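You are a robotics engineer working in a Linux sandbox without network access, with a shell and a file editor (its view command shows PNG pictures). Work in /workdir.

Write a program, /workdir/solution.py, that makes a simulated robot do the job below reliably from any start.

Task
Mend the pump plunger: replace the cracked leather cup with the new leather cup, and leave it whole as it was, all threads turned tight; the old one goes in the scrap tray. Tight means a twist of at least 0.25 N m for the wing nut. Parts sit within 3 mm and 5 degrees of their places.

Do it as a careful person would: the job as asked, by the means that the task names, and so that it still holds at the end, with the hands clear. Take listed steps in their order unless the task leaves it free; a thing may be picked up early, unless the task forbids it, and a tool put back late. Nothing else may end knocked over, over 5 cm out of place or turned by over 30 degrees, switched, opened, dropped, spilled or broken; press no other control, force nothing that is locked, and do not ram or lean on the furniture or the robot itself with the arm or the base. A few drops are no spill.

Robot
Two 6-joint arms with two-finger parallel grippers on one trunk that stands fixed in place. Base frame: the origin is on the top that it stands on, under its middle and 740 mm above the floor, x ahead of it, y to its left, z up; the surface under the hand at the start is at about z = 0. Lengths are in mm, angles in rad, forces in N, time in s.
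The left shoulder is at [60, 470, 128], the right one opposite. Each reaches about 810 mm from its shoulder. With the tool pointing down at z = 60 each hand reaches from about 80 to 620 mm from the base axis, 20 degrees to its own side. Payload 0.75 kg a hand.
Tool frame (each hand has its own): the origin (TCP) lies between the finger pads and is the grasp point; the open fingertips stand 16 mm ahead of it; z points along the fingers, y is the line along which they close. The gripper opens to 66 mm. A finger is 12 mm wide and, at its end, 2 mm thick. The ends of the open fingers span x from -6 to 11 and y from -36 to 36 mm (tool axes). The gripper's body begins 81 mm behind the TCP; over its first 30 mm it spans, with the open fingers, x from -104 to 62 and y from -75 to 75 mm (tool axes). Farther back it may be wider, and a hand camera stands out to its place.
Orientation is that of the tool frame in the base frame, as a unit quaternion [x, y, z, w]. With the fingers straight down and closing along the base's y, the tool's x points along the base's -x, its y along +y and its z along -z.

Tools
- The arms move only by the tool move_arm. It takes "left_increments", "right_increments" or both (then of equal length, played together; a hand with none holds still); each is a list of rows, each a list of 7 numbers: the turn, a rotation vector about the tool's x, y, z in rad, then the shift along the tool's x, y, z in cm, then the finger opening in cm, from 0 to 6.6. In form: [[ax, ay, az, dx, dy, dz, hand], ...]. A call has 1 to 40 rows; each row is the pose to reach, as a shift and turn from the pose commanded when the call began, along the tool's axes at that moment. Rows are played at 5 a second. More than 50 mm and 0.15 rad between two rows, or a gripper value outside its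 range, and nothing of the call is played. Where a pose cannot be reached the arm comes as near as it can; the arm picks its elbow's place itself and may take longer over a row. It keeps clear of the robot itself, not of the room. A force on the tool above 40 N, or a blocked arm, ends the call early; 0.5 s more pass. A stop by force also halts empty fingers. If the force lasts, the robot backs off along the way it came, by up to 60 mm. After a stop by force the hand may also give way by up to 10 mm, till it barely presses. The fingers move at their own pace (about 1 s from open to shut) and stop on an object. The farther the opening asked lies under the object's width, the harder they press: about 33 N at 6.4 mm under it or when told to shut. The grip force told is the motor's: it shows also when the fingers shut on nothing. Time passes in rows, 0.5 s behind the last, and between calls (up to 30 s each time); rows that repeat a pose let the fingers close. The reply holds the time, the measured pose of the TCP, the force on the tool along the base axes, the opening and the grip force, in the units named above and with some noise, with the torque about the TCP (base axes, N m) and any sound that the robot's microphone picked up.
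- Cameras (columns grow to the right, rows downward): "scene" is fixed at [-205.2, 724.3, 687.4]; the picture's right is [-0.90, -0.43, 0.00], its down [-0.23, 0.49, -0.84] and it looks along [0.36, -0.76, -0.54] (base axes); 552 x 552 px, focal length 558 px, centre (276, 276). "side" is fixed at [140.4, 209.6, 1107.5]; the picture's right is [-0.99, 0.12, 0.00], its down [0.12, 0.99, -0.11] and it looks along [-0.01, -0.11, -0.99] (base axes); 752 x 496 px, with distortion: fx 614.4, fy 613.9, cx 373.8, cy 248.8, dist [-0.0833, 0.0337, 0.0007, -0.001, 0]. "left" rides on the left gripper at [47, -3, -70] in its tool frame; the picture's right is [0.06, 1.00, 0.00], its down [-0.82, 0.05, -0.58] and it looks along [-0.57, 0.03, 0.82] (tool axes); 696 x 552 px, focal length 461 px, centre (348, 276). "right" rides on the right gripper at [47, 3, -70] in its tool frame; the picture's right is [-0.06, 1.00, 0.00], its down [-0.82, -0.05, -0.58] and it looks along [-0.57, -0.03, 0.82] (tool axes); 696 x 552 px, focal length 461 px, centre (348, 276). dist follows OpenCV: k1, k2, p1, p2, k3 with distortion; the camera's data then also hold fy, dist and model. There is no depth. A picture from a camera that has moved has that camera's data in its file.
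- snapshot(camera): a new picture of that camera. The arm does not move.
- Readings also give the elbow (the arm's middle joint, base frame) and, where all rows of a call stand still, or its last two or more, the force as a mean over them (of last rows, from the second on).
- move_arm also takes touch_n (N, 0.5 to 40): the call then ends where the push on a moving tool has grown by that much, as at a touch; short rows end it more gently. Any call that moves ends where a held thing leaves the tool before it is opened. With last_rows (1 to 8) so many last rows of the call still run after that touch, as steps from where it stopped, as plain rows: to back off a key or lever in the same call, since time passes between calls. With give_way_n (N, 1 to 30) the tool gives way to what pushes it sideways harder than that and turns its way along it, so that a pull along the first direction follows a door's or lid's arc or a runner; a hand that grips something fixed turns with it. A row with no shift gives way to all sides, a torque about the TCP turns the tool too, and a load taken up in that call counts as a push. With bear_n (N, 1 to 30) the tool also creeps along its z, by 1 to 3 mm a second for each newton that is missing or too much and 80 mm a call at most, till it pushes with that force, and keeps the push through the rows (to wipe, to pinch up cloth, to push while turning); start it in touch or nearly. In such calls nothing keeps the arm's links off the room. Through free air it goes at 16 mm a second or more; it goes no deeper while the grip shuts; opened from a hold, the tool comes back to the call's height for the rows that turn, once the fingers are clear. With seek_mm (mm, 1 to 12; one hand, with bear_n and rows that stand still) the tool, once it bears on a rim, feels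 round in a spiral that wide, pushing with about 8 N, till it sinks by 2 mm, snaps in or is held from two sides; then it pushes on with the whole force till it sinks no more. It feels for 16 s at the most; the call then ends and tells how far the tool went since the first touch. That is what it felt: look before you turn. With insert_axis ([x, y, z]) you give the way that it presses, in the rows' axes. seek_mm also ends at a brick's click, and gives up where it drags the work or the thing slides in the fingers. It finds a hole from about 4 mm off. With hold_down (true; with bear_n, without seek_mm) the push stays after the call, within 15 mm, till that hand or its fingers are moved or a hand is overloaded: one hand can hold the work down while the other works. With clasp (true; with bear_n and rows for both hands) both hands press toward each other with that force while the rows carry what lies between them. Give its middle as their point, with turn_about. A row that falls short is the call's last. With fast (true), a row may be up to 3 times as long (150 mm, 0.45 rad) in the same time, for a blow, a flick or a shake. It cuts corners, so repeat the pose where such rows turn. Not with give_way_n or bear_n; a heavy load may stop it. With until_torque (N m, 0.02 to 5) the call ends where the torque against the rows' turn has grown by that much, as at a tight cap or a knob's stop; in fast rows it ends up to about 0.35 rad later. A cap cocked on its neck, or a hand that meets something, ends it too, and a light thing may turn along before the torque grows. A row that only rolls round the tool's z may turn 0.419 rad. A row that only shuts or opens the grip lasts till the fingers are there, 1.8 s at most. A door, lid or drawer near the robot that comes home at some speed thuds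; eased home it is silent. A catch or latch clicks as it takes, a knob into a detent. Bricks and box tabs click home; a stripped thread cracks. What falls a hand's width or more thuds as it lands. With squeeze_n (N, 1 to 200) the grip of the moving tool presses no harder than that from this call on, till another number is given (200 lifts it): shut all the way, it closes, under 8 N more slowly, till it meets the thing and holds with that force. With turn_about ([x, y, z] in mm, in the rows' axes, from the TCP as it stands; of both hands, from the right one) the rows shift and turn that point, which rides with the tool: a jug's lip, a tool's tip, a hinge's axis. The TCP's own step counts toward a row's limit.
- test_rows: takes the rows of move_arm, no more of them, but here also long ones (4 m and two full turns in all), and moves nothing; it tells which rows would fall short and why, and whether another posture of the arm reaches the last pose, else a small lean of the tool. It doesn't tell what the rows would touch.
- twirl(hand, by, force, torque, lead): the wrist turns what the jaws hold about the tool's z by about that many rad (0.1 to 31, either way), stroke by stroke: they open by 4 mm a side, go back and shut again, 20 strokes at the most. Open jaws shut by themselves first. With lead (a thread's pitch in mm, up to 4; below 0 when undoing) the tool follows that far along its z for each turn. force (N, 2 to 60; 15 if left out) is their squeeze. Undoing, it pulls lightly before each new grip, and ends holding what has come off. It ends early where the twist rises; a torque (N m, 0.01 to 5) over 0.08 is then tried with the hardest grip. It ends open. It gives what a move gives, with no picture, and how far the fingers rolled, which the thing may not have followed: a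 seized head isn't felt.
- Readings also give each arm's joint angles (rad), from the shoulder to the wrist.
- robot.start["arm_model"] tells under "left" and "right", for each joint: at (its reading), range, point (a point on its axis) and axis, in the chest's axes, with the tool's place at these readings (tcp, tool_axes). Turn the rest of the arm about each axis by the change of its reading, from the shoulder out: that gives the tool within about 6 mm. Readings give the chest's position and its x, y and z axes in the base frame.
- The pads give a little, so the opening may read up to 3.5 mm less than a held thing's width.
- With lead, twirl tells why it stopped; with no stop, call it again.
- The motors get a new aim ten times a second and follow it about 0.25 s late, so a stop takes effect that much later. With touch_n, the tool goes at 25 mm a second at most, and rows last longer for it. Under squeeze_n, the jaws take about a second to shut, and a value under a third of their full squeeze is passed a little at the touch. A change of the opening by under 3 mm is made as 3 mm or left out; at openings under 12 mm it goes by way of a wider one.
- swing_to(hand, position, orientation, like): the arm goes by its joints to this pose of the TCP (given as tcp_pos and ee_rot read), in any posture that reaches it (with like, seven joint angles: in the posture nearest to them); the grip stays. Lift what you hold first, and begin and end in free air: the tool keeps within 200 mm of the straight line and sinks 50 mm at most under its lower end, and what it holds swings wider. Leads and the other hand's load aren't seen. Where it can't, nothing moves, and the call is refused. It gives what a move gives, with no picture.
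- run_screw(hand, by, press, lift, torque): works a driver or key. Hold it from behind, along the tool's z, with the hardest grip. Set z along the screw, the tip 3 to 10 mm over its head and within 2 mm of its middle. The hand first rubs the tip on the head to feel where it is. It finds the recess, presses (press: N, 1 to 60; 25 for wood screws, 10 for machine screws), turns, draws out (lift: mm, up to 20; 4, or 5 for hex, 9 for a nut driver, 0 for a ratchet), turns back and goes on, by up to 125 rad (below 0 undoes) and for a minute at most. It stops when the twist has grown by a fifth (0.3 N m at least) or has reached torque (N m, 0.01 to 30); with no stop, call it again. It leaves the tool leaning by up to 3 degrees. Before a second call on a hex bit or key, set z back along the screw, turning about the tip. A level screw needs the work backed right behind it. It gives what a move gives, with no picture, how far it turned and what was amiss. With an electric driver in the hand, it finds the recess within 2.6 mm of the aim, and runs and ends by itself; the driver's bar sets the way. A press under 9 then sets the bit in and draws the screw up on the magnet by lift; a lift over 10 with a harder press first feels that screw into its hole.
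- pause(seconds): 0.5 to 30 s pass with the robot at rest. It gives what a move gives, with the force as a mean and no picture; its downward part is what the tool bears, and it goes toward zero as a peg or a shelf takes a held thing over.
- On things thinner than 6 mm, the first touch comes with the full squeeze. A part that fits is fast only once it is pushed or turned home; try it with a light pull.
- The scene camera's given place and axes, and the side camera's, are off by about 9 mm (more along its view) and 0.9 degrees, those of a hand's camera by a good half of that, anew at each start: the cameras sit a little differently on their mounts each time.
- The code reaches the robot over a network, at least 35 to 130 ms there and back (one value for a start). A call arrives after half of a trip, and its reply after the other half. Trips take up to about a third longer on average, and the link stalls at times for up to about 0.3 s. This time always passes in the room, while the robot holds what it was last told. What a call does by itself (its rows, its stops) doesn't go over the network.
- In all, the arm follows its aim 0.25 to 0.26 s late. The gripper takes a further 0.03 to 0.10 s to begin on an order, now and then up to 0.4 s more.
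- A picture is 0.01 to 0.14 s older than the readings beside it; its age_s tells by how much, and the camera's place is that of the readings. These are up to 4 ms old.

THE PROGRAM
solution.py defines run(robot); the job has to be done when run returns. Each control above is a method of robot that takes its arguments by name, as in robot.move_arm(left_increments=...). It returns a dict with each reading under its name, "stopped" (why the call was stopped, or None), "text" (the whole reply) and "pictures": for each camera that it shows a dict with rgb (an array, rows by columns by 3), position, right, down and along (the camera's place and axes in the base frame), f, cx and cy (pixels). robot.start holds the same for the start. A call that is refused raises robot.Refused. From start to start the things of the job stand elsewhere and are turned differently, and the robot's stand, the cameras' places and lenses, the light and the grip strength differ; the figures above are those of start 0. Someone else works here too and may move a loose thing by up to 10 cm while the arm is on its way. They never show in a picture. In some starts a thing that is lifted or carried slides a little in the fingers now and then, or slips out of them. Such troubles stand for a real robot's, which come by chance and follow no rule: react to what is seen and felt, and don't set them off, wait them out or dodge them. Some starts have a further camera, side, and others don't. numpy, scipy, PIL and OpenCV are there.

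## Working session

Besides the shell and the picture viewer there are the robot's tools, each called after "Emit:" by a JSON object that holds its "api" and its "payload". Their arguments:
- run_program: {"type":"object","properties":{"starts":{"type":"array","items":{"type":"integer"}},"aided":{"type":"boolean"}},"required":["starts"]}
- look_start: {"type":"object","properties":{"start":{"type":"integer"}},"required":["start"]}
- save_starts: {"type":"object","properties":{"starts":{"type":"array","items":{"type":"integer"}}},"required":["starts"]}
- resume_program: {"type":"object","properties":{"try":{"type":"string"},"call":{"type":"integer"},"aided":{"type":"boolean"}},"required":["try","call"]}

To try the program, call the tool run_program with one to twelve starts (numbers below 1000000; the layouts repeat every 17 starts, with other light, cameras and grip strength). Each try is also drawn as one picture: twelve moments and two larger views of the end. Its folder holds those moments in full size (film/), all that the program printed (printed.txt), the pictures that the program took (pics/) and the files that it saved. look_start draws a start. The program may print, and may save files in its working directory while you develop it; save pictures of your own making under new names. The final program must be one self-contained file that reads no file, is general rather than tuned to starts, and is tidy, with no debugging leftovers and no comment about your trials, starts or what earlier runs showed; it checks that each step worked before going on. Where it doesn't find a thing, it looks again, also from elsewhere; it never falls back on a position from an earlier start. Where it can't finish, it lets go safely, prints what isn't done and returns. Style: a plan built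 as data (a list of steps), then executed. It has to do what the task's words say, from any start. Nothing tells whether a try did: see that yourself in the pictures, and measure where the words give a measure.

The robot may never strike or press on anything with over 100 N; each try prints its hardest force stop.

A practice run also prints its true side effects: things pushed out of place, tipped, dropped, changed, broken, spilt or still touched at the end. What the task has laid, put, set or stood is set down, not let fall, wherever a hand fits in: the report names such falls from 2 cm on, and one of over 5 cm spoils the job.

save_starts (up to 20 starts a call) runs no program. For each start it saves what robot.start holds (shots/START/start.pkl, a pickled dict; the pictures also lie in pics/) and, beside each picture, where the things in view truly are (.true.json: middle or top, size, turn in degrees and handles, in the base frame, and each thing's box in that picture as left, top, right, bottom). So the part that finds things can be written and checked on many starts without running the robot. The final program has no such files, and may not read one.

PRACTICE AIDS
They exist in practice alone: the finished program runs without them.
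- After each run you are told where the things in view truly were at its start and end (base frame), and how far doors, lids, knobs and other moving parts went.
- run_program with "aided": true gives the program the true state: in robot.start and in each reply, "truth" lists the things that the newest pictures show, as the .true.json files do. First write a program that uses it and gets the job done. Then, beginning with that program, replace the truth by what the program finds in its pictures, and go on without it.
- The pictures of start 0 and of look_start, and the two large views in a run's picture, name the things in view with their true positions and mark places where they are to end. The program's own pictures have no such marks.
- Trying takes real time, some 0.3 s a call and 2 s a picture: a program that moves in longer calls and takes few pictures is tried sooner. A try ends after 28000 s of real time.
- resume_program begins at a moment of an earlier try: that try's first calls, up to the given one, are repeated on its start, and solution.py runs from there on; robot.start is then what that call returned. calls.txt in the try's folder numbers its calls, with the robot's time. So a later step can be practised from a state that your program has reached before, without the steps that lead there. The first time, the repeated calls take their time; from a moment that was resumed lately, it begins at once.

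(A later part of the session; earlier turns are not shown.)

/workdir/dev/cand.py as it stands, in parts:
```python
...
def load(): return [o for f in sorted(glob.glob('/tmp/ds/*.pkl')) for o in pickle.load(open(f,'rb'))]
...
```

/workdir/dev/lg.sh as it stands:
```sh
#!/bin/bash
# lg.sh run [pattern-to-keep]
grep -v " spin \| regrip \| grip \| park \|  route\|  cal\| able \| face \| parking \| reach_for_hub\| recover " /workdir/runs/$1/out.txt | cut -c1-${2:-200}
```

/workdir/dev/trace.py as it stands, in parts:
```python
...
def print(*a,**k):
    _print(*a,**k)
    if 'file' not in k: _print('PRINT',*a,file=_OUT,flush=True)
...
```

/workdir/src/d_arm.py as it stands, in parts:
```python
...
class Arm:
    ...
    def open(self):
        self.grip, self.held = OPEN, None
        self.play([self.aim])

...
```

```bash
cd /workdir; for s in 16 14; do echo "#### $s"; dev/lg.sh 032_start$s 175 | sed -n '/flip cup/,$p' | grep -v "reach_down\| scan \|put_on_stud\|shows_on" | sed 's/| others.*//' ; done | head -120
```

```text
#### 16
=== #151 flip cup t=226.2
#153 hover Pose([ 299.6 -162.5   16.4] yaw 195 lean -0.65) rank 0 gap 33
#158-159 lift [R, new cup, Fit([ 292.  -164.5   12.1] yaw -0 tilt 180.0 sh 1.00)] -> None [ 297.7 -162.3   60.2] roll -0.65 F[ 1. -0. -4.] Mz -0.02 op 54.5 Fit([ 2.9 -0.   7.6
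#161 hover Pose([ 290. -230.   72.] yaw -74 lean 1.60) rank 0 gap 42
#177 spot new cup 0.47 -> Fit([ 302.3 -222.6   18.9] yaw -0 tilt 180.0 sh 0.92)  TRUE [304.0, -223.0] z0.0 yaw -178.0 tilt 180 
FLIPPED  TRUE [304.0, -223.0] z0.0 yaw -178.0 tilt 180
=== #177 fit the new cup t=266.8
#179 hover Pose([ 304.1 -220.7   16.4] yaw 225 lean -0.65) rank 0 gap 37
#180 spot new cup 0.26 -> Fit([ 249.  -191.4   17.5] yaw -0 tilt 180.0 sh 0.47)  TRUE [251.0, -193.0] z0.0 yaw -179.0 tilt 180 
#182 hover Pose([ 252.6 -190.5   16.4] yaw 195 lean -0.65) rank 0 gap 33
#183 spot new cup 0.26 -> Fit([ 248.8 -191.5   16.5] yaw 0 tilt 180.0 sh 0.89)  TRUE [251.0, -193.0] z0.0 yaw -179.0 tilt 180 
#190-191 lift [R, new cup, Fit([ 248.8 -191.5   16.5] yaw 0 tilt 180.0 sh 0.89)] -> None [ 250.9 -191.7   59. ] roll -0.71 F[-0. -1. -4.] Mz -0.05 op 52.7 Fit([2.7 0.  0.9] ya
#193 hover Pose([ 279.6 -159.1   31.8] yaw -65 lean 0.92) rank 0 gap 33
#194-194 sight_hold [view] -> None [ 279.6 -159.    61.3] roll 1.04 F[1. 2. 2.] Mz -0.09 op 52.7 Fit([ 4.1 -0.5  3.6] yaw -160 tilt 44.2 sh 0.70) TRUE [279.0, -154.0] z25.0 ya
#201 spot new cup 0.26 -> Fit([ 281.1 -161.3   26.6] yaw -155 tilt 89.9 sh 0.53)  TRUE [280.0, -155.0] z-7.0 yaw -156.0 tilt 90 
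#191-201 set_down [R, [ 280. -160.    0.]] -> view [ 279.5 -161.1   61.8] roll -0.00 F[-3. -5. -1.] Mz -0.02 op 65.5 
#203 hover Pose([ 277.9 -154.5   31.6] yaw 115 lean 0.30) rank 0 gap 23
#204 spot new cup 0.26 -> Fit([ 280.9 -161.8   26.9] yaw -155 tilt 90.1 sh 0.63)  TRUE [280.0, -155.0] z-7.0 yaw -156.0 tilt 90 
#208-209 lift [R, new cup, Fit([ 280.9 -161.8   26.9] yaw -155 tilt 90.1 sh 0.63)] -> None [ 277.8 -156.3   59.3] roll -2.10 F[-1. -0. -5.] Mz 0.05 op 52.4 Fit([-5.3 -0.   5.3
#211 hover Pose([ 279.1 -160.4   24.4] yaw -155 lean -0.65) rank 0 gap 31
#212-212 sight_hold [view] -> None [ 278.7 -158.6   62.4] roll -0.54 F[-6. -6. -1.] Mz -0.08 op 52.4 Fit([-6.5  0.   6.2] yaw -90 tilt 122.6 sh 0.76) TRUE [277.0, -162.0] z36.
#219 spot new cup 0.26 -> Fit([ 276.2 -160.7   -0.3] yaw -0 tilt 0.0 sh 0.90)  TRUE [278.0, -163.0] z0.0 yaw -141.0 tilt 0 
#209-219 set_down [R, [ 280. -160.    0.]] -> view [ 278.7 -161.2   61. ] roll 0.00 F[ 5.  7. -1.] Mz 0.00 op 65.5 
#221 hover Pose([ 276.2 -160.7   18.2] yaw -95 lean 0.00) rank 0 gap 33
#222 spot new cup 0.26 -> Fit([ 275.6 -160.8   -0.2] yaw -0 tilt 0.0 sh 0.92)  TRUE [278.0, -163.0] z0.0 yaw -141.0 tilt 0 
#227-228 lift [R, new cup, Fit([ 275.6 -160.8   -0.2] yaw -0 tilt 0.0 sh 0.92)] -> None [ 274.7 -162.1   60. ] roll 0.52 F[-0.  0. -5.] Mz -0.05 op 52.7 Fit([ 0.3 -0.  17.1] y
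#231-231 sight_hold [view] -> None rod+[  4.   19.6 214.9] roll 0.00 F[-0. -1.  1.] Mz -0.01 op 52.7 Fit([ 0.5  0.1 16.7] yaw 0 tilt 179.1 sh 0.82) TRUE [188.0, -23.0] z197.0 
=== #240 flip plate t=358.1
#243 hover Pose([ -29.9 -147.    16.4] yaw 75 lean -0.65) rank 0 gap 38
#252-253 lift [R, follower plate, Fit([ -28.  -139.9   12.7] yaw -0 tilt 180.0 sh 1.00)] -> None [ -28.6 -150.7   60.5] roll 2.61 F[ 1.  0. -6.] Mz 0.12 op 46.7 Fit([ 5.4 -0. 
#256 hover Pose([ 270. -170.   72.] yaw -65 lean 1.60) rank 0 gap 33
#272 spot follower plate 0.47 -> Fit([ 298.7 -220.3   -2. ] yaw -0 tilt 0.0 sh 0.87)  TRUE [301.0, -222.0] z0.0 yaw -53.0 tilt 0 
FLIPPED  TRUE [301.0, -222.0] z0.0 yaw -53.0 tilt 0
#274 hover Pose([ 305.3 -213.7   16.4] yaw 225 lean -0.65) rank 0 gap 34
#277-278 lift [R, follower plate, Fit([ 298.7 -220.3   10. ] yaw -0 tilt 180.0 sh 1.00)] -> None [ 306.3 -213.1   59.4] roll -0.03 F[ 1. -0. -6.] Mz 0.02 op 47.1 Fit([ 3.9  0.
#280 hover Pose([ 280. -180.   72.] yaw -67 lean 1.60) rank 0 gap 36
#296 spot follower plate 0.47 -> Fit([ 292.9 -199.9   -0.8] yaw 0 tilt 0.0 sh 0.64)  TRUE [293.0, -201.0] z0.0 yaw 48.0 tilt 180 
FLIPPED  TRUE [293.0, -201.0] z0.0 yaw 48.0 tilt 180
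=== #296 fit the follower plate t=452.9
#298 hover Pose([ 292.9 -199.9   17.7] yaw -131 lean 0.00) rank 0 gap 48
#299 spot follower plate 0.26 -> Fit([ 291.1 -199.4   14.6] yaw -0 tilt 180.0 sh 0.66)  TRUE [293.0, -201.0] z0.0 yaw 48.0 tilt 180 
#301 hover Pose([ 296.8 -197.9   16.4] yaw 195 lean -0.65) rank 0 gap 53
#302 spot follower plate 0.26 -> Fit([ 291.3 -199.6   15.5] yaw 0 tilt 180.0 sh 0.65)  TRUE [293.0, -201.0] z0.0 yaw 48.0 tilt 180 
#311-312 lift [R, follower plate, Fit([ 291.3 -199.6   15.5] yaw 0 tilt 180.0 sh 0.65)] -> None [ 295.6 -199.3   57.1] roll -0.59 F[ 0. -0. -6.] Mz -0.05 op 46.0 Fit([ 4.3 -0.
#314 hover Pose([ 290.  -160.1   29.4] yaw -82 lean 0.92) rank 0 gap 35
#315-315 sight_hold [view] -> None [ 290.5 -161.    60.6] roll 0.79 F[-4. -2. -0.] Mz -0.03 op 46.0 Fit([3.9 0.3 2.9] yaw -161 tilt 37.2 sh 0.67) TRUE [292.0, -154.0] z23.0 ya
#322 spot follower plate 0.26 -> Fit([ 295.  -159.9   22. ] yaw -173 tilt 92.2 sh 0.47)  TRUE [297.0, -153.0] z-9.0 yaw -172.0 tilt 90 
#312-322 set_down [R, [ 290. -160.    0.]] -> view [ 289.2 -163.3   60.9] roll -0.00 F[-3. -5. -1.] Mz -0.01 op 65.5 
#324 hover Pose([ 293.7 -150.    26.9] yaw 98 lean 0.65) rank 0 gap 4
#325 spot follower plate 0.26 -> Fit([ 295.  -158.3   21.2] yaw -172 tilt 88.2 sh 0.29)  TRUE [297.0, -153.0] z-9.0 yaw -172.0 tilt 90 
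#333-334 lift [R, follower plate, Fit([ 295.  -158.3   21.2] yaw -172 tilt 88.2 sh 0.29)] -> None [ 292.5 -148.7   56.2] roll -2.37 F[ 1. -0. -7.] Mz 0.06 op 43.9 Fit([-5.9  0
#336 hover Pose([ 290.8 -159.6   16.4] yaw -157 lean -0.65) rank 0 gap 35
#337-337 sight_hold [view] -> None [ 290.7 -158.1   62.5] roll -0.52 F[-6. -7. -2.] Mz -0.08 op 43.9 Fit([-6.3  0.   9.6] yaw -90 tilt 128.7 sh 0.83) TRUE [290.0, -161.0] z44.
#344 spot follower plate 0.26 -> Fit([ 289.4 -160.1   -1. ] yaw -0 tilt 0.0 sh 0.94)  TRUE [292.0, -162.0] z0.0 yaw 1.0 tilt 0 
#334-344 set_down [R, [ 290. -160.    0.]] -> view [ 290.9 -160.5   61.5] roll 0.00 F[ 5.  5. -1.] Mz -0.05 op 66.0 
#346 hover Pose([ 289.4 -160.1   17.5] yaw -127 lean 0.00) rank 0 gap 32
#347 spot follower plate 0.26 -> Fit([ 289.1 -159.9   -0.9] yaw -0 tilt 0.0 sh 0.95)  TRUE [292.0, -162.0] z0.0 yaw 1.0 tilt 0 
#354-355 lift [R, follower plate, Fit([ 289.1 -159.9   -0.9] yaw -0 tilt 0.0 sh 0.95)] -> None [ 287.7 -162.2   58.8] roll 0.00 F[ 0. -0. -6.] Mz 0.00 op 46.5 Fit([-1.1 -0.  1
#358-358 sight_hold [view] -> None rod+[  4.1  20.2 213.9] roll -0.00 F[-2. -4. -3.] Mz 0.00 op 45.8 Fit([-3.   0.4 18.1] yaw -0 tilt 178.7 sh 0.81) TRUE [188.0, -20.0] z196.0
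=== #370 tip collar t=550.5
#372 hover Pose([349.2 -77.6  16.4] yaw 195 lean -0.65) rank 1 gap 42
#378-379 lift [R, collar, Fit([341.  -79.8  11.2] yaw 0 tilt 180.0 sh 1.00)] -> None [348.3 -79.4  57.8] roll -0.67 F[-0. -0. -4.] Mz -0.04 op 25.1 Fit([4.  0.  7.6] yaw -161 
#381 hover Pose([ 300.5 -153.6   20.6] yaw -82 lean 0.92) rank 0 gap 41
#382-382 sight_hold [view] -> None [ 299.  -156.9   62. ] roll 0.78 F[1. 2. 2.] Mz -0.08 op 24.6 Fit([ 3.7 -0.  10.3] yaw -162 tilt 35.6 sh 0.73) TRUE [301.0, -149.0] z40.0 ya
#389 spot collar 0.26 -> Fit([ 301.4 -155.    12.9] yaw -173 tilt 91.7 sh 0.47)  TRUE [304.0, -151.0] z-5.0 yaw 7.0 tilt 90 
#379-389 set_down [R, [ 300. -150.    0.]] -> view [ 296.8 -156.6   58.3] roll 0.00 F[-4. -5. -1.] Mz -0.02 op 66.0 
TIPPED  TRUE [304.0, -151.0] z-5.0 yaw 7.0 tilt 90
=== #389 fit the collar t=581.3
#391 hover Pose([ 300.3 -146.2   16.4] yaw 277 lean -0.65) rank 0 gap 5
#392 spot collar 0.26 -> Fit([ 301.5 -155.1   11.4] yaw -171 tilt 92.5 sh 0.58)  TRUE [304.0, -151.0] z-5.0 yaw 7.0 tilt 90 
#399 move_arm t=593.8 stopped in row 6 (right hand): the held thing left the tool; the commanded pose is now the measured one
#398-399 lift [R, collar, Fit([ 301.5 -155.1   11.4] yaw -171 tilt 92.5 sh 0.58)] TROUBLE the collar left the fingers
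PRINT Trying to fit the collar: the collar left the fingers.
#419 spot collar 0.47 -> Fit([ 298.  -137.1   -0.9] yaw 0 tilt 0.0 sh 0.87)  TRUE [299.0, -139.0] z0.0 yaw 73.0 tilt 0 
#421 hover Pose([ 298.  -137.1   17.6] yaw -96 lean 0.00) rank 0 gap 32
#422 spot collar 0.26 -> Fit([ 296.4 -136.5   -1.3] yaw 0 tilt 0.0 sh 0.80)  TRUE [299.0, -139.0] z0.0 yaw 73.0 tilt 0 
#427-428 lift [R, collar, Fit([ 296.4 -136.5   -1.3] yaw 0 tilt 0.0 sh 0.80)] -> None [ 295.  -138.3   58.8] roll 0.51 F[ 1.  0. -5.] Mz -0.03 op 23.5 Fit([-0.4 -0.  18.6] yaw
#431-431 sight_hold [view] -> None rod+[  7.2  20.7 216.4] roll 0.00 F[1. 1. 0.] Mz 0.01 op 23.5 Fit([-1.7  0.1 17.4] yaw -0 tilt 179.3 sh 0.78) TRUE [191.0, -20.0] z198.0 yaw
PRINT The plunger is mended.
#### 14
=== #157 flip cup t=239.7
#159 hover Pose([343.1  16.6  16.4] yaw 135 lean -0.65) rank 4 gap 41
#165-166 lift [R, new cup, Fit([337.5  22.1  12. ] yaw -0 tilt 180.0 sh 1.00)] -> None [342.7  19.   54.2] roll -1.82 F[ 1.  1. -5.] Mz -0.06 op 52.4 Fit([ 3.9 -0.   6.2] yaw 
#168 hover Pose([ 350. -240.   72.] yaw -112 lean 1.60) rank 0 gap 41
#184 spot new cup 0.47 -> Fit([ 351.1 -246.    18.7] yaw -0 tilt 180.0 sh 0.89)  TRUE [347.0, -249.0] z0.0 yaw 27.0 tilt 180 
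FLIPPED  TRUE [347.0, -249.0] z0.0 yaw 27.0 tilt 180
=== #184 fit the new cup t=286.6
#186 hover Pose([ 353.8 -245.3   16.4] yaw 195 lean -0.65) rank 0 gap 34
#187 spot new cup 0.26 -> Fit([ 351.  -247.6   16.9] yaw 0 tilt 180.0 sh 0.90)  TRUE [347.0, -249.0] z0.0 yaw 27.0 tilt 180 
#191-192 lift [R, new cup, Fit([ 351.  -247.6   16.9] yaw 0 tilt 180.0 sh 0.90)] -> None [ 353.8 -244.6   58.8] roll -0.38 F[ 0.  1. -3.] Mz 0.03 op 52.8 Fit([ 4.  -0.   1.9] 
#194 hover Pose([  -9.5 -139.2   33.4] yaw -123 lean 0.92) rank 0 gap 31
#195-195 sight_hold [view] -> None [  -5.  -139.5   59.4] roll -0.77 F[-0.  1.  2.] Mz 0.01 op 52.8 Fit([ 3.1 -0.5 -0.5] yaw -163 tilt 28.5 sh 0.68) TRUE [-6.0, -131.0] z21.0 
#202 spot new cup 0.26 -> Fit([  -9.6 -138.2   26.1] yaw 147 tilt 89.8 sh 0.52)  TRUE [-8.0, -129.0] z-7.0 yaw 147.0 tilt 90 
#192-202 set_down [R, [ -10. -140.    0.]] -> view [  -9.3 -140.1   60.8] roll 0.53 F[ 1. -6. -1.] Mz -0.06 op 65.7 
#204 hover Pose([  -5.5 -131.9   31.1] yaw 57 lean 0.30) rank 0 gap 9
#205 spot new cup 0.26 -> Fit([  -9.4 -138.2   26.1] yaw 148 tilt 90.6 sh 0.51)  TRUE [-8.0, -129.0] z-7.0 yaw 147.0 tilt 90 
#211-212 lift [R, new cup, Fit([  -9.4 -138.2   26.1] yaw 148 tilt 90.6 sh 0.51)] -> None [  -6.7 -131.9   59.9] roll 2.38 F[ 0.  1. -4.] Mz -0.07 op 52.4 Fit([-6.   0.   6.2]
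#214 hover Pose([  -9.2 -139.3   25.7] yaw 42 lean -0.65) rank 0 gap 31
#215-215 sight_hold [view] -> None [  -6.4 -140.2   60.1] roll 2.10 F[2. 0. 3.] Mz -0.02 op 52.4 Fit([-7.  -0.1  6.8] yaw -90 tilt 110.7 sh 0.56) TRUE [-8.0, -136.0] z31.0 yaw
#222 spot new cup 0.26 -> Fit([  -3.3 -134.4   -1.8] yaw -0 tilt 0.0 sh 0.93)  TRUE [-7.0, -133.0] z0.0 yaw -153.0 tilt 0 
#212-222 set_down [R, [ -10. -140.    0.]] -> view [  -9.9 -139.2   62.5] roll 0.53 F[ 1. -4.  1.] Mz 0.06 op 65.7 
#224 hover Pose([  -3.3 -134.4   16.7] yaw -34 lean 0.00) rank 0 gap 27
#225 spot new cup 0.26 -> Fit([  -3.4 -134.6   -1.6] yaw -0 tilt 0.0 sh 0.97)  TRUE [-7.0, -133.0] z0.0 yaw -153.0 tilt 0 
#231-232 lift [R, new cup, Fit([  -3.4 -134.6   -1.6] yaw -0 tilt 0.0 sh 0.97)] -> None [  -3.7 -137.5   62. ] roll 0.80 F[ 1.  0. -4.] Mz 0.02 op 54.3 Fit([-0.7 -0.  16.6] ya
#235-235 sight_hold [view] -> None rod+[  2.9  22.  218.8] roll -0.00 F[1. 2. 2.] Mz 0.01 op 54.3 Fit([-0.9 -0.  16.9] yaw 0 tilt 178.8 sh 0.97) TRUE [187.0, -20.0] z203.0 yaw
#246 move_arm t=379.8 the right tool went since the first touch: [2.2, 0.4, -9.0]|stopped in row 5 (right hand): it sank and bears again, or is held from two sides; the comman
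=== #252 flip plate t=386.7
#254 hover Pose([ 255.4 -242.5   16.4] yaw 135 lean -0.65) rank 0 gap 31
#259-260 lift [R, follower plate, Fit([ 250.3 -237.3   12.8] yaw -0 tilt 180.0 sh 1.00)] -> None [ 257.3 -241.3   62.7] roll -1.64 F[ 0.  0. -6.] Mz -0.14 op 43.7 Fit([ 2.7 -0
#262 hover Pose([ 260. -250.   72.] yaw -87 lean 1.60) rank 0 gap 37
#278 spot follower plate 0.47 -> Fit([ 263.6 -279.2   15.9] yaw -0 tilt 180.0 sh 0.68)  TRUE [260.0, -279.0] z0.0 yaw -156.0 tilt 180 
FLIPPED  TRUE [260.0, -279.0] z0.0 yaw -156.0 tilt 180
=== #278 fit the follower plate t=433.0
#280 hover Pose([ 268.3 -277.9   16.4] yaw 195 lean -0.65) rank 0 gap 44
#281 spot follower plate 0.26 -> Fit([ 263.4 -278.6   16.7] yaw -0 tilt 180.0 sh 0.69)  TRUE [260.0, -279.0] z0.0 yaw -156.0 tilt 180 
#290-291 lift [R, follower plate, Fit([ 263.4 -278.6   16.7] yaw -0 tilt 180.0 sh 0.69)] -> None [ 266.7 -280.    59.6] roll -0.48 F[-1.  1. -6.] Mz -0.06 op 46.7 Fit([3.5 0. 
#293 hover Pose([ 260.  -250.7   28.9] yaw -87 lean 0.92) rank 0 gap 33
#294-294 sight_hold [view] -> None [ 255.6 -250.5   61.2] roll 0.78 F[-5. -1.  0.] Mz -0.07 op 45.2 Fit([ 3.1 -0.2  2.9] yaw -162 tilt 36.8 sh 0.66) TRUE [253.0, -241.0] z27.0
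#301 spot follower plate 0.26 -> Fit([ 256.9 -247.8   23.2] yaw -177 tilt 92.0 sh 0.48)  TRUE [253.0, -239.0] z-9.0 yaw 4.0 tilt 90 
```

```bash
cd /workdir; for s in 3; do echo "#### $s"; dev/lg.sh 032_start$s 175 | sed -n '/flip cup/,$p' | grep -v "reach_down\| scan \|put_on_stud\|shows_on" | sed 's/| others.*//' ; done | head -50
```

```text
#### 3
=== #159 flip cup t=244.4
#161 hover Pose([149.3  72.9  17.1] yaw 345 lean -0.30) rank 0 gap 3
#168-169 lift [L, new cup, Fit([152.6  72.   12. ] yaw -0 tilt 180.0 sh 1.00)] -> None [151.2  75.7  58.4] roll -2.06 F[ 0. -0. -4.] Mz -0.05 op 53.4 Fit([1.9 0.  5.2] yaw -16
#170 test_rows t=None left hand would fall short: row 22, 23 (row 22: the arm would meet the robot's body; short by 8.0 mm and 0.052 rad; another posture of the arm reaches th
#171 test_rows t=None left hand would fall short: row 25 (row 25: the arm would meet the robot's body; short by 13.0 mm and 0.087 rad; another posture of the arm reaches the l
#174 hover Pose([-70. 120.  72.] yaw 100 lean 1.60) rank 0 gap 30
#190 spot new cup 0.47 -> Fit([-68.6 133.6  18.1] yaw -0 tilt 180.0 sh 0.86)  TRUE [-76.0, 135.0] z0.0 yaw 141.0 tilt 180 
FLIPPED  TRUE [-76.0, 135.0] z0.0 yaw 141.0 tilt 180
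=== #190 fit the new cup t=293.7
#192 hover Pose([-71.7 132.7  16.4] yaw 15 lean -0.65) rank 0 gap 44
#193 spot new cup 0.26 -> Fit([-69.4 133.6  16.4] yaw -0 tilt 180.0 sh 0.85)  TRUE [-76.0, 135.0] z0.0 yaw 141.0 tilt 180 
#196-197 lift [L, new cup, Fit([-69.4 133.6  16.4] yaw -0 tilt 180.0 sh 0.85)] -> None [-71.5 135.7  58.8] roll -0.93 F[ 0. -2. -4.] Mz -0.09 op 53.1 Fit([3.8 0.  0.3] yaw 19 
#200 hover Pose([122.   57.4  33.9] yaw 128 lean 0.46) rank 0 gap 9
#201-201 sight_hold [view] -> None [122.8  56.3  64.1] roll 0.52 F[ 0. -1.  2.] Mz 0.13 op 53.1 Fit([4.  0.3 0.1] yaw 18 tilt 38.3 sh 0.82) TRUE [117.0, 54.0] z18.0 yaw -124.0
#208 spot new cup 0.26 -> Fit([134.9  41.6  16.5] yaw -0 tilt 180.0 sh 0.74)  TRUE [127.0, 43.0] z0.0 yaw -104.0 tilt 180 
#197-208 set_down [L, [120.  60.   0.]] -> view [119.6  57.4  63.2] roll -0.53 F[-0.  6.  0.] Mz 0.02 op 65.9 
#210 hover Pose([133.5  43.   17.1] yaw 315 lean -0.30) rank 0 gap 14
#211 spot new cup 0.26 -> Fit([134.4  42.6  16.6] yaw -0 tilt 180.0 sh 0.89)  TRUE [127.0, 43.0] z0.0 yaw -104.0 tilt 180 
#220-221 lift [L, new cup, Fit([134.4  42.6  16.6] yaw -0 tilt 180.0 sh 0.89)] -> None [130.2  42.6  61.4] roll -2.53 F[ 1. -0. -6.] Mz -0.04 op 53.9 Fit([ 0.7 -0.   2.4] yaw 
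#224 hover Pose([119.1  61.1  33.7] yaw 128 lean 0.92) rank 0 gap -1
#225-225 sight_hold [view] -> None [118.8  62.4  62.3] roll 0.52 F[ 0. -1.  2.] Mz -0.07 op 53.6 Fit([2.7 0.4 6.4] yaw -49 tilt 27.2 sh 0.58) TRUE [117.0, 56.0] z15.0 yaw 51.0
#232 spot new cup 0.26 -> Fit([145.3  29.8  16.8] yaw 0 tilt 180.0 sh 0.67)  TRUE [138.0, 31.0] z0.0 yaw 69.0 tilt 180 
#221-232 set_down [L, [120.  60.   0.]] -> view [116.3  57.6  62.4] roll -0.53 F[-0. -2.  3.] Mz -0.03 op 65.6 
#235 hover Pose([143.9  31.2  17.1] yaw 315 lean -0.30) rank 0 gap 15
#236 spot new cup 0.26 -> Fit([145.1  30.6  16.6] yaw -0 tilt 180.0 sh 0.86)  TRUE [138.0, 31.0] z0.0 yaw 69.0 tilt 180 
#243-244 lift [L, new cup, Fit([145.1  30.6  16.6] yaw -0 tilt 180.0 sh 0.86)] -> None [144.2  32.   61.3] roll -2.54 F[ 0. -0. -4.] Mz -0.08 op 53.1 Fit([1.3 0.  2. ] yaw -47
#247 hover Pose([119.5  60.6  34. ] yaw 128 lean 0.92) rank 0 gap -1
#248-248 sight_hold [view] -> None [120.7  59.2  63.2] roll 0.52 F[ 1. -0.  2.] Mz -0.08 op 52.6 Fit([2.7 0.3 4.3] yaw -49 tilt 28.3 sh 0.55) TRUE [119.0, 53.0] z20.0 yaw -134
#255 spot new cup 0.26 -> Fit([140.3  30.6  17.2] yaw -0 tilt 180.0 sh 0.63)  TRUE [132.0, 32.0] z0.0 yaw -128.0 tilt 180 
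#244-255 set_down [L, [120.  60.   0.]] -> view [120.5  62.5  60.2] roll -0.52 F[-1.  4.  0.] Mz 0.02 op 65.8 
#258 hover Pose([139.   31.9  17.1] yaw 315 lean -0.30) rank 0 gap 15
#259 spot new cup 0.26 -> Fit([140.   31.2  16.6] yaw -0 tilt 180.0 sh 0.88)  TRUE [132.0, 32.0] z0.0 yaw -128.0 tilt 180 
#265-266 lift [L, new cup, Fit([140.   31.2  16.6] yaw -0 tilt 180.0 sh 0.88)] -> None [138.7  30.2  60.8] roll -2.53 F[ 0. -1. -5.] Mz -0.08 op 53.0 Fit([-0.2 -0.   1.2] yaw 
#269 hover Pose([119.5  60.6  31.4] yaw 128 lean 0.46) rank 0 gap 8
#270-270 sight_hold [view] -> None [121.   58.4  64.6] roll 0.52 F[ 1. -2.  3.] Mz 0.10 op 53.0 Fit([ 1.6 -0.   3.8] yaw -48 tilt 27.8 sh 0.56) TRUE [117.0, 54.0] z29.0 yaw 43
#277 spot new cup 0.26 -> Fit([130.8  46.1  16.5] yaw -0 tilt 180.0 sh 0.76)  TRUE [123.0, 48.0] z0.0 yaw 50.0 tilt 180 
#266-277 set_down [L, [120.  60.   0.]] -> view [119.2  59.7  63. ] roll -0.53 F[-1.  6. -1.] Mz 0.05 op 65.9 
PRINT Trying to fit the new cup: the new cup cannot be brought squarely to its place.
#279 hover Pose([129.4  47.5  17.1] yaw 315 lean -0.30) rank 0 gap 13
#280 spot new cup 0.26 -> Fit([130.3  46.8  16.7] yaw 0 tilt 180.0 sh 0.88)  TRUE [123.0, 48.0] z0.0 yaw 50.0 tilt 180 
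#289-290 lift [L, new cup, Fit([130.3  46.8  16.7] yaw 0 tilt 180.0 sh 0.88)] -> None [127.4  47.4  61. ] roll -2.52 F[-0.  0. -5.] Mz -0.04 op 53.4 Fit([ 2.3 -0.   0.1] yaw -
#292 hover Pose([120.8  58.9  33.6] yaw 128 lean 0.92) rank 0 gap -1
#293-293 sight_hold [view] -> None [120.7  57.5  61.6] roll 0.53 F[ 0. -2.  3.] Mz -0.11 op 53.4 Fit([ 2.3 -0.   0.1] yaw -47 tilt 17.1 sh 0.00) TRUE [118.0, 54.0] z24.0 yaw -
#300 spot new cup 0.26 -> Fit([139.2  28.7  17. ] yaw 0 tilt 180.0 sh 0.67)  TRUE [131.0, 30.0] z0.0 yaw -154.0 tilt 180 
#290-300 set_down [L, [120.  60.   0.]] -> view [117.   57.2  62.4] roll -0.52 F[ 1. -2.  3.] Mz -0.04 op 65.9 
#303 hover Pose([137.9  30.1  17.1] yaw 315 lean -0.30) rank 0 gap 14
#304 spot new cup 0.26 -> Fit([138.8  29.4  16.7] yaw 0 tilt 180.0 sh 0.90)  TRUE [131.0, 30.0] z0.0 yaw -154.0 tilt 180 
#307-308 lift [L, new cup, Fit([138.8  29.4  16.7] yaw 0 tilt 180.0 sh 0.90)] -> None [138.5  33.5  60.2] roll -2.54 F[-0. -0. -4.] Mz -0.09 op 52.3 Fit([ 2.1  0.  -0.3] yaw -
#310 hover Pose([121.   58.8  33.2] yaw 128 lean 0.92) rank 0 gap -2
```

```bash
cd /workdir; for s in 9; do echo "#### $s"; dev/lg.sh 032_start$s 200 | sed -n '/flip cup/,$p' | grep -v " scan \|put_on_stud\|shows_on\|^PRINT" | sed 's/| others.*//' ; done | head -44
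```

```text
#### 9
=== #166 flip cup t=253.1
#168 hover Pose([446.5 -40.7  16.4] yaw 315 lean -0.65) rank 5 gap 37
#168-171 reach_down [R, Pose([446.5 -40.7  16.4] yaw 315 lean -0.65), True] TROUBLE the fingers came down on something
SCENARIO the fingers came down on something
=== #172 fit the new cup t=265.0
#174 hover Pose([452.  -46.3  18.5] yaw -133 lean 0.00) rank 0 gap 40
#175 spot new cup 0.26 -> Fit([449.4 -46.3  -0.8] yaw -0 tilt 0.0 sh 0.91)  TRUE [458.0, -53.0] z0.0 yaw 63.0 tilt 0 
#175-183 reach_down [R, Pose([449.4 -46.3  17.7] yaw -133 lean 0.00)] TROUBLE the fingers came down on something
#186 hover Pose([449.4 -46.3  17.7] yaw -103 lean 0.00) rank 0 gap 40
#187 spot new cup 0.26 -> Fit([449.2 -46.2  -0.5] yaw -0 tilt 0.0 sh 0.92)  TRUE [458.0, -53.0] z0.0 yaw 63.0 tilt 0 
#187-195 reach_down [R, Pose([449.2 -46.2  18. ] yaw -103 lean 0.00)] TROUBLE the fingers came down on something
#198 hover Pose([449.2 -46.2  18. ] yaw -163 lean 0.00) rank 0 gap 40
#199 spot new cup 0.26 -> Fit([449.8 -46.5  -0.5] yaw -0 tilt 0.0 sh 0.90)  TRUE [458.0, -53.0] z0.0 yaw 63.0 tilt 0 
#199-202 reach_down [R, Pose([449.8 -46.5  18. ] yaw -163 lean 0.00)] TROUBLE the fingers came down on something
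#205 hover Pose([449.8 -46.5  18. ] yaw -193 lean 0.00) rank 0 gap 40
#206 spot new cup 0.26 -> Fit([449.7 -46.9  -0.5] yaw 0 tilt 0.0 sh 0.90)  TRUE [458.0, -53.0] z0.0 yaw 63.0 tilt 0 
#206-209 reach_down [R, Pose([449.7 -46.9  18. ] yaw -193 lean 0.00)] TROUBLE the fingers came down on something
#212 hover Pose([449.7 -46.9  18. ] yaw -73 lean 0.00) rank 0 gap 40
#213 spot new cup 0.26 -> Fit([448.8 -46.2  -0.6] yaw 0 tilt 0.0 sh 0.90)  TRUE [458.0, -53.0] z0.0 yaw 63.0 tilt 0 
#213-219 reach_down [R, Pose([448.8 -46.2  17.9] yaw -73 lean 0.00)] TROUBLE the fingers came down on something
#222 hover Pose([448.8 -46.2  17.9] yaw -223 lean 0.00) rank 0 gap 40
#223 spot new cup 0.26 -> Fit([449.5 -47.3  -0.5] yaw -0 tilt 0.0 sh 0.91)  TRUE [458.0, -53.0] z0.0 yaw 63.0 tilt 0 
#223-229 reach_down [R, Pose([449.5 -47.3  18. ] yaw -223 lean 0.00)] TROUBLE the fingers came down on something
#232 hover Pose([449.5 -47.3  18. ] yaw -133 lean 0.00) rank 0 gap 40
#233 spot new cup 0.26 -> Fit([449.4 -46.5  -0.6] yaw -0 tilt 0.0 sh 0.88)  TRUE [458.0, -53.0] z0.0 yaw 63.0 tilt 0 
#233-240 reach_down [R, Pose([449.4 -46.5  17.9] yaw -133 lean 0.00)] -> None [449.5 -46.2  17.9] roll 0.00 F[ 6.  7. -1.] Mz 0.02 op 66.1 
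#241-242 lift [R, new cup, Fit([449.4 -46.5  -0.6] yaw -0 tilt 0.0 sh 0.88)] -> None [449.7 -47.8  56.1] roll -0.00 F[ 0.  1. -3.] Mz 0.01 op 52.4 Fit([ 0.   0.  18.7] yaw 0 tilt 179.8 sh 1.00)
#245-245 sight_hold [view] -> None rod+[  6.3  23.4 209.9] roll 0.00 F[ 3. 10.  3.] Mz -0.05 op 52.4 Fit([ 1.   0.1 15.7] yaw -0 tilt 174.7 sh 0.73) TRUE [190.0, -19.0] z192.0 yaw 91.0 tilt 1
#247 hover Pose([ 289.7 -260.4   16.8] yaw -138 lean 0.09) rank 0 gap 35
#248-248 sight_hold [view] -> None [ 287.3 -262.3   62. ] roll -0.01 F[0. 0. 3.] Mz 0.02 op 52.4 Fit([ 0.9 -0.  15.9] yaw -0 tilt 174.6 sh 0.74) TRUE [294.0, -266.0] z40.0 yaw 58.0 tilt 6
#253 spot new cup 0.26 -> Fit([ 287.9 -259.1   -0.4] yaw -0 tilt 0.0 sh 0.95)  TRUE [294.0, -264.0] z0.0 yaw 57.0 tilt 0 
#245-253 set_down [R, [ 290. -260.    0.]] -> view [ 282.7 -260.    62.9] roll -0.02 F[ 0.  0. -5.] Mz -0.02 op 66.1 
#255 hover Pose([ 287.9 -259.1   18.1] yaw -137 lean 0.00) rank 0 gap 34
#256 spot new cup 0.26 -> Fit([ 287.9 -259.3   -0.6] yaw 0 tilt 0.0 sh 0.95)  TRUE [294.0, -264.0] z0.0 yaw 57.0 tilt 0 
#256-264 reach_down [R, Pose([ 287.9 -259.3   17.9] yaw -137 lean 0.00)] -> None [ 288.5 -258.8   18.1] roll -0.01 F[ 1. -0.  3.] Mz -0.05 op 66.1 
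#265-266 lift [R, new cup, Fit([ 287.9 -259.3   -0.6] yaw 0 tilt 0.0 sh 0.95)] -> None [ 286.8 -260.9   61.5] roll 0.00 F[-0.  1. -5.] Mz 0.06 op 52.4 Fit([-0.4 -0.  17.1] yaw -0 tilt 179.9 sh 1.00)
#269-269 sight_hold [view] -> None rod+[  9.   20.1 216.4] roll -0.00 F[-1. -3. -1.] Mz 0.00 op 52.4 Fit([ 0.5  0.1 15.5] yaw 0 tilt 179.4 sh 0.78) TRUE [193.0, -22.0] z200.0 yaw 89.0 tilt 1
=== #284 flip plate t=404.1
#286 hover Pose([339.4 -66.4  16.4] yaw 195 lean -0.65) rank 1 gap 36
#286-294 reach_down [R, Pose([339.4 -66.4  16.4] yaw 195 lean -0.65), True] -> None [338.6 -66.2  15.5] roll -0.71 F[3. 2. 2.] Mz 0.05 op 66.1 
#295-296 lift [R, follower plate, Fit([332.  -68.4  12.3] yaw 0 tilt 180.0 sh 1.00)] -> None [338.  -66.3  56.1] roll -0.72 F[-1. -2. -4.] Mz -0.04 op 47.6 Fit([ 4.3 -0.   4.8] yaw -162 tilt 37.5 sh 1
#298 hover Pose([ 290. -260.   72.] yaw -93 lean 1.60) rank 1 gap 61
#314 spot follower plate 0.47 -> Fit([ 291.4 -293.2   -0.9] yaw -0 tilt 0.0 sh 0.69)  TRUE [293.0, -252.0] z56.0 yaw -97.0 tilt 129 
```

```bash
cd /workdir; python3 dev/pm.py 032_start9 3 0.6 175 187 199 206 223 233; cat > /tmp/f.py <<'E'
import pickle,sys,numpy as np
rec=pickle.load(open('/workdir/runs/%s/rec.pkl'%sys.argv[1],'rb')); side=sys.argv[2]
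for i in range(int(sys.argv[3]),int(sys.argv[4])):
    n,kw,r=rec[i]
    if n!='move_arm': print(i,n); continue
    rows=kw.get(side+'_increments'); t=[x for x in r.get('truth') or [] if sys.argv[5] in x['name']]
    print(i,len(rows),np.round(rows[-1][3:],2),r[side+'_tcp_pos'],r[side+'_ft_force'],r[side+'_opening'],r['stopped'],[(x['centre'],x['tilt']) for x in t])
E
python3 /tmp/f.py 032_start9 right 173 203 "new leather"; grep -n "cal\b" runs/032_start9/out.txt | head -20 | cut -c1-220
```

```text
173 test_rows
174 17 [0.35 0.33 1.15 6.6 ] [456.3, -48.9, 64.2] [-3.6, -3.7, 0.9] 66.1 None [([458.0, -53.0, 9.0], 0)]
175 snapshot
176 2 [0.09 0.13 1.23 6.6 ] [456.4, -49.2, 47.3] [5.3, 5.0, 2.0] 66.1 None [([458.0, -53.0, 9.0], 0)]
177 1 [-0.03  0.11 -0.01  6.6 ] [454.2, -49.6, 37.4] [11.4, 11.7, 0.0] 66.1 None [([458.0, -53.0, 9.0], 0)]
178 1 [-0.17 -0.03 -0.87  6.6 ] [453.9, -50.5, 39.9] [0.3, 1.9, -3.6] 66.1 None [([458.0, -53.0, 9.0], 0)]
179 1 [-0.32  0.02 -0.53  6.6 ] [457.0, -47.7, 47.7] [8.4, 9.1, -1.2] 66.1 None [([458.0, -53.0, 9.0], 0)]
180 1 [ 0.63 -0.05  1.77  6.6 ] [454.3, -50.5, 41.7] [1.5, 1.2, -0.9] 66.1 None [([458.0, -53.0, 9.0], 0)]
181 1 [-0.24 -0.01 -0.35  6.6 ] [455.9, -48.5, 49.5] [1.9, 2.9, 1.6] 66.1 None [([458.0, -53.0, 9.0], 0)]
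182 1 [0.06 0.02 0.51 6.6 ] [455.8, -48.5, 42.1] [5.1, 5.1, 1.1] 66.1 None [([458.0, -53.0, 9.0], 0)]
183 5 [0.01 0.1  2.36 6.6 ] [456.5, -47.5, 23.7] [-1.3, -2.8, 1.1] 66.1 None [([458.0, -53.0, 9.0], 0)]
184 3 [-0.38 -0.22 -5.57  6.6 ] [457.3, -46.9, 61.3] [-1.4, -1.3, -3.0] 66.1 None [([458.0, -53.0, 9.0], 0)]
185 test_rows
186 9 [ 0.22 -0.01  0.12  6.6 ] [456.4, -48.1, 60.6] [5.0, 4.6, -1.5] 66.1 None [([458.0, -53.0, 9.0], 0)]
187 snapshot
188 2 [0.04 0.18 1.5  6.6 ] [455.9, -49.2, 45.2] [12.4, 11.8, 0.9] 66.1 None [([458.0, -53.0, 9.0], 0)]
189 1 [-0.14  0.13  0.47  6.6 ] [454.6, -46.7, 47.9] [-5.5, -5.2, -2.4] 66.1 None [([458.0, -53.0, 9.0], 0)]
190 1 [ 0.28 -0.07  0.75  6.6 ] [454.1, -46.9, 46.6] [-5.4, -6.1, -1.3] 66.1 None [([458.0, -53.0, 9.0], 0)]
191 1 [ 0.1  -0.19  0.03  6.6 ] [456.0, -48.6, 47.2] [-0.4, -0.7, -0.3] 66.1 None [([458.0, -53.0, 9.0], 0)]
192 1 [-0.1   0.24  0.17  6.6 ] [454.4, -49.9, 40.6] [6.6, 6.3, 0.5] 66.1 None [([458.0, -53.0, 9.0], 0)]
193 1 [-0.22 -0.23 -1.23  6.6 ] [455.9, -47.7, 50.0] [-5.2, -5.7, -2.5] 66.1 None [([458.0, -53.0, 9.0], 0)]
194 1 [0.16 0.12 0.9  6.6 ] [455.0, -47.6, 44.6] [6.1, 6.5, 1.0] 66.1 None [([458.0, -53.0, 9.0], 0)]
195 5 [0.03 0.12 2.75 6.6 ] [456.2, -46.0, 26.3] [1.3, 1.6, 3.0] 66.1 None [([458.0, -53.0, 9.0], 0)]
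196 3 [-0.35 -0.34 -5.6   6.6 ] [457.4, -46.3, 62.4] [9.7, 10.7, -0.7] 66.1 None [([458.0, -53.0, 9.0], 0)]
197 test_rows
198 13 [0.37 0.24 1.22 6.6 ] [455.2, -50.0, 59.4] [7.5, 6.7, 1.1] 66.1 None [([458.0, -53.0, 9.0], 0)]
199 snapshot
200 2 [-0.03 -0.02  1.61  6.6 ] [455.6, -50.0, 44.8] [6.5, 7.2, 1.8] 66.1 None [([458.0, -53.0, 9.0], 0)]
201 1 [-0.06  0.14 -0.07  6.6 ] [456.0, -48.9, 47.5] [-7.0, -8.5, -1.0] 66.1 None [([458.0, -53.0, 9.0], 0)]
202 5 [ 0.08 -0.02  2.64  6.6 ] [458.5, -46.5, 29.6] [1.4, 1.6, 2.9] 66.1 None [([458.0, -53.0, 9.0], 0)]
5:#3   cal right n 1 pts 132/150 med 0.22 moved [-6.59 -0.62 -1.38] Fit([174.5 -37.3   0. ] yaw 136 tilt 0.0 sh 0.00) [ 0.11  0.15  0.12  1.73  0.62 -0.23]
8:#6   cal right n 2 pts 130/139 med 0.28 moved [ 0.37 -0.52  0.45] Fit([174.1 -37.7   0. ] yaw 136 tilt 0.0 sh 0.00) [-0.    0.07  0.22  1.82  0.56 -0.38]
11:#9   cal right n 3 pts 132/147 med 0.26 moved [ 0.34 -1.03 -0.16] Fit([174.3 -38.9   0. ] yaw 136 tilt 0.0 sh 0.00) [ 0.   -0.19  0.52  1.7   0.46 -0.34]
16:#14   cal right n 4 pts 197/226 med 0.32 moved [-0.35  0.14  0.77]  [ 0.08 -0.21  0.41  1.67  0.55 -0.29]
19:#17   cal right n 5 pts 158/181 med 0.30 moved [ 0.35  0.22 -0.05]  [ 0.05 -0.12  0.28  1.72  0.64 -0.29]
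26:#20   cal right n 6 pts 161/221 med 0.35 moved [ 0.43 -0.16 -0.13]  [-0.06 -0.25  0.45  1.8   0.58 -0.41]
94:#102   cal right n 7 pts 128/128 med 0.20 moved [-0.02  0.06  0.15]  [-0.04 -0.18  0.36  1.8   0.62 -0.39]
108:#123   cal right n 8 pts 128/128 med 0.15 moved [-0.03  0.02  0.05]  [-0.02 -0.16  0.33  1.79  0.63 -0.38]
123:#145   cal right n 9 pts 131/131 med 0.29 moved [-0.02  0.03 -0.  ]  [-0.01 -0.12  0.28  1.78  0.66 -0.37]
215:#245   cal right n 9 pts 101/101 med 0.40 moved [ 0.15  0.25 -0.18]  [-0.06 -0.25  0.44  1.8   0.63 -0.44]
236:#269   cal right n 9 pts 99/99 med 0.36 moved [ 0.    0.14 -0.1 ]  [-0.06 -0.27  0.5   1.79  0.6  -0.45]
240:#284   cal right n 9 pts 126/126 med 0.25 moved [ 0.    0.02 -0.01]  [-0.07 -0.24  0.46  1.79  0.63 -0.45]
296:#349   cal right n 9 pts 68/74 med 0.25 moved [ 0.03  0.09 -0.04]  [-0.06 -0.26  0.51  1.79  0.61 -0.44]
300:#364   cal right n 9 pts 128/128 med 0.31 moved [-0.07 -0.06  0.09]  [-0.03 -0.24  0.48  1.78  0.61 -0.4 ]
346:#417   cal right n 9 pts 91/92 med 0.34 moved [-0.01 -0.09  0.05]  [-0.04 -0.21  0.4   1.79  0.65 -0.4 ]
350:#429   cal right n 9 pts 129/129 med 0.23 moved [ 0.01 -0.01 -0.06]  [-0.02 -0.26  0.48  1.79  0.61 -0.4 ]
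```

View /workdir/v/m.png

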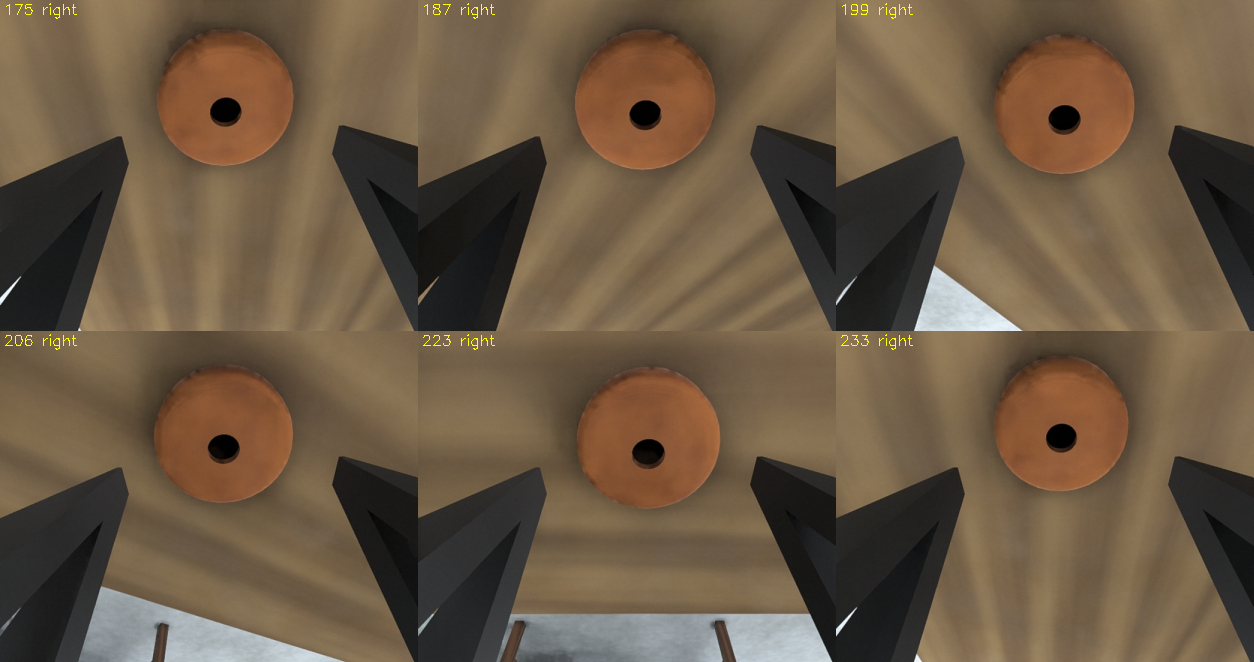

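```bash
cd /workdir; cat dev/off.py; cat dev/hot.py
```

```text
"""Replay a run offline with its own solution.py; gives namespace and the calibrated views by call number."""
import sys, os, pickle, numpy as np, cv2
class End(BaseException): pass
def replay(run, upto=10**6, src=None):
    d='/workdir/runs/%s/'%run; os.makedirs('/tmp/off',exist_ok=True); os.chdir('/tmp/off')
    ns={'__name__':'sol'}; exec(compile(open(src or d+'solution.py').read(),'sol','exec'),ns)
    ns['REPLAY']=(d+'rec.pkl',upto)
    class R:
        start=None
        class Refused(Exception): pass
        def __getattr__(s,n): raise End()
    views={}; arms={}; look=ns['Arm'].look
    def spy(self,*a,**k):
        v=look(self,*a,**k); views[self.robot.n]=v; v.arm=self; v.truth=dict(self.robot.truth); arms[self.side]=self; return v
    ns['Arm'].look=spy; ns['Spy'].save=lambda s:None
    try: ns['run'](R())
    except End: pass
    except Exception as e: print('ended by',repr(e))
    os.chdir('/workdir')
    return ns,views,arms
def draw(v,curves,box,s=3):
    im=cv2.resize(np.ascontiguousarray(v.rgb[box[1]:box[3],box[0]:box[2],::-1]),None,fx=s,fy=s,interpolation=cv2.INTER_CUBIC)
    for c,col in curves:
        for px in (c if c.shape[1]==2 else v.project(c)):
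            cv2.circle(im,tuple(np.round((px-box[:2]+.5)*s-.5).astype(int).tolist()),1,col,-1)
    return im
def tile(ims,cols,out='/workdir/v/m.png'):
    h=max(i.shape[0] for i in ims);w=max(i.shape[1] for i in ims)
    W=np.zeros((h*-(-len(ims)//cols),w*cols,3),np.uint8)
    for j,im in enumerate(ims): W[h*(j//cols):h*(j//cols)+im.shape[0],w*(j%cols):w*(j%cols)+im.shape[1]]=im
    cv2.imwrite(out,W)
# practice only: replay an earlier try with its own code, then go on with this code. HOT=(run, call) is appended.
def run(robot):
    d='/workdir/runs/%s/'%HOT[0]; here=_os.getcwd(); _os.makedirs('/tmp/hot',exist_ok=True); _os.chdir('/tmp/hot')
    ns={'__name__':'old'}; exec(compile(open(d+'solution.py').read(),'old','exec'),ns)
    ns['REPLAY']=(d+'rec.pkl',HOT[1]); ns['Spy'].save=lambda s:None; ns['_print']=lambda *a,**k:None
    class End(BaseException): pass
    class R:
        start=None
        class Refused(Exception): pass
        def __getattr__(s,n): raise End()
    send=ns['Arm'].send; saved={}; step=[None]; perf=ns['perform']
    def send2(self,*a,**k):
        try: r=send(self,*a,**k)
        except Exception: saved[self.side]=(self.aim.copy(),self.grip,self.held); raise
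        saved[self.side]=(self.aim.copy(),self.grip,self.held); return r
    def perf2(job,s,n): step[0]=s[0]; return perf(job,s,n)
    ns['Arm'].send=send2; ns['perform']=perf2
    try: ns['run'](R())
    except End: pass
    _os.chdir(here)
    job=ns['_J'][0]; old=job.robot; spy=Spy(robot); spy.start=old.start; spy.n=HOT[1]; spy.truth=old.truth; _REC[:]=ns['_REC']
    fresh=Job(spy)
    for o,f in [(job,fresh),(job.space,fresh.space),*zip(job.arms,fresh.arms)]:
        o.__class__=f.__class__
        for k,v in f.__dict__.items(): o.__dict__.setdefault(k,v)
        if hasattr(o,'robot'): o.robot=spy
    for a in job.arms:
        if a.side in saved: a.aim,a.grip=saved[a.side][:2]
        if a.hold is not None: a.hold=Fit(*a.hold)
    job.places={k:Fit(*v) for k,v in job.places.items()}; job.vise=Fit(*job.vise); _J[0]=job
    k=[s[0] for s in PLAN].index(step[0]); log('HOT at',step[0])
    try:
        job.recover()
        for s in PLAN[k:k+(HOT[2] if len(HOT)>2 else 99)]:
            if not perform(job,s,HOT[3] if len(HOT)>3 else 10): log('FAILED'); break
    except Exception:
        import traceback; log(traceback.format_exc()); raise
    finally: spy.save()
```

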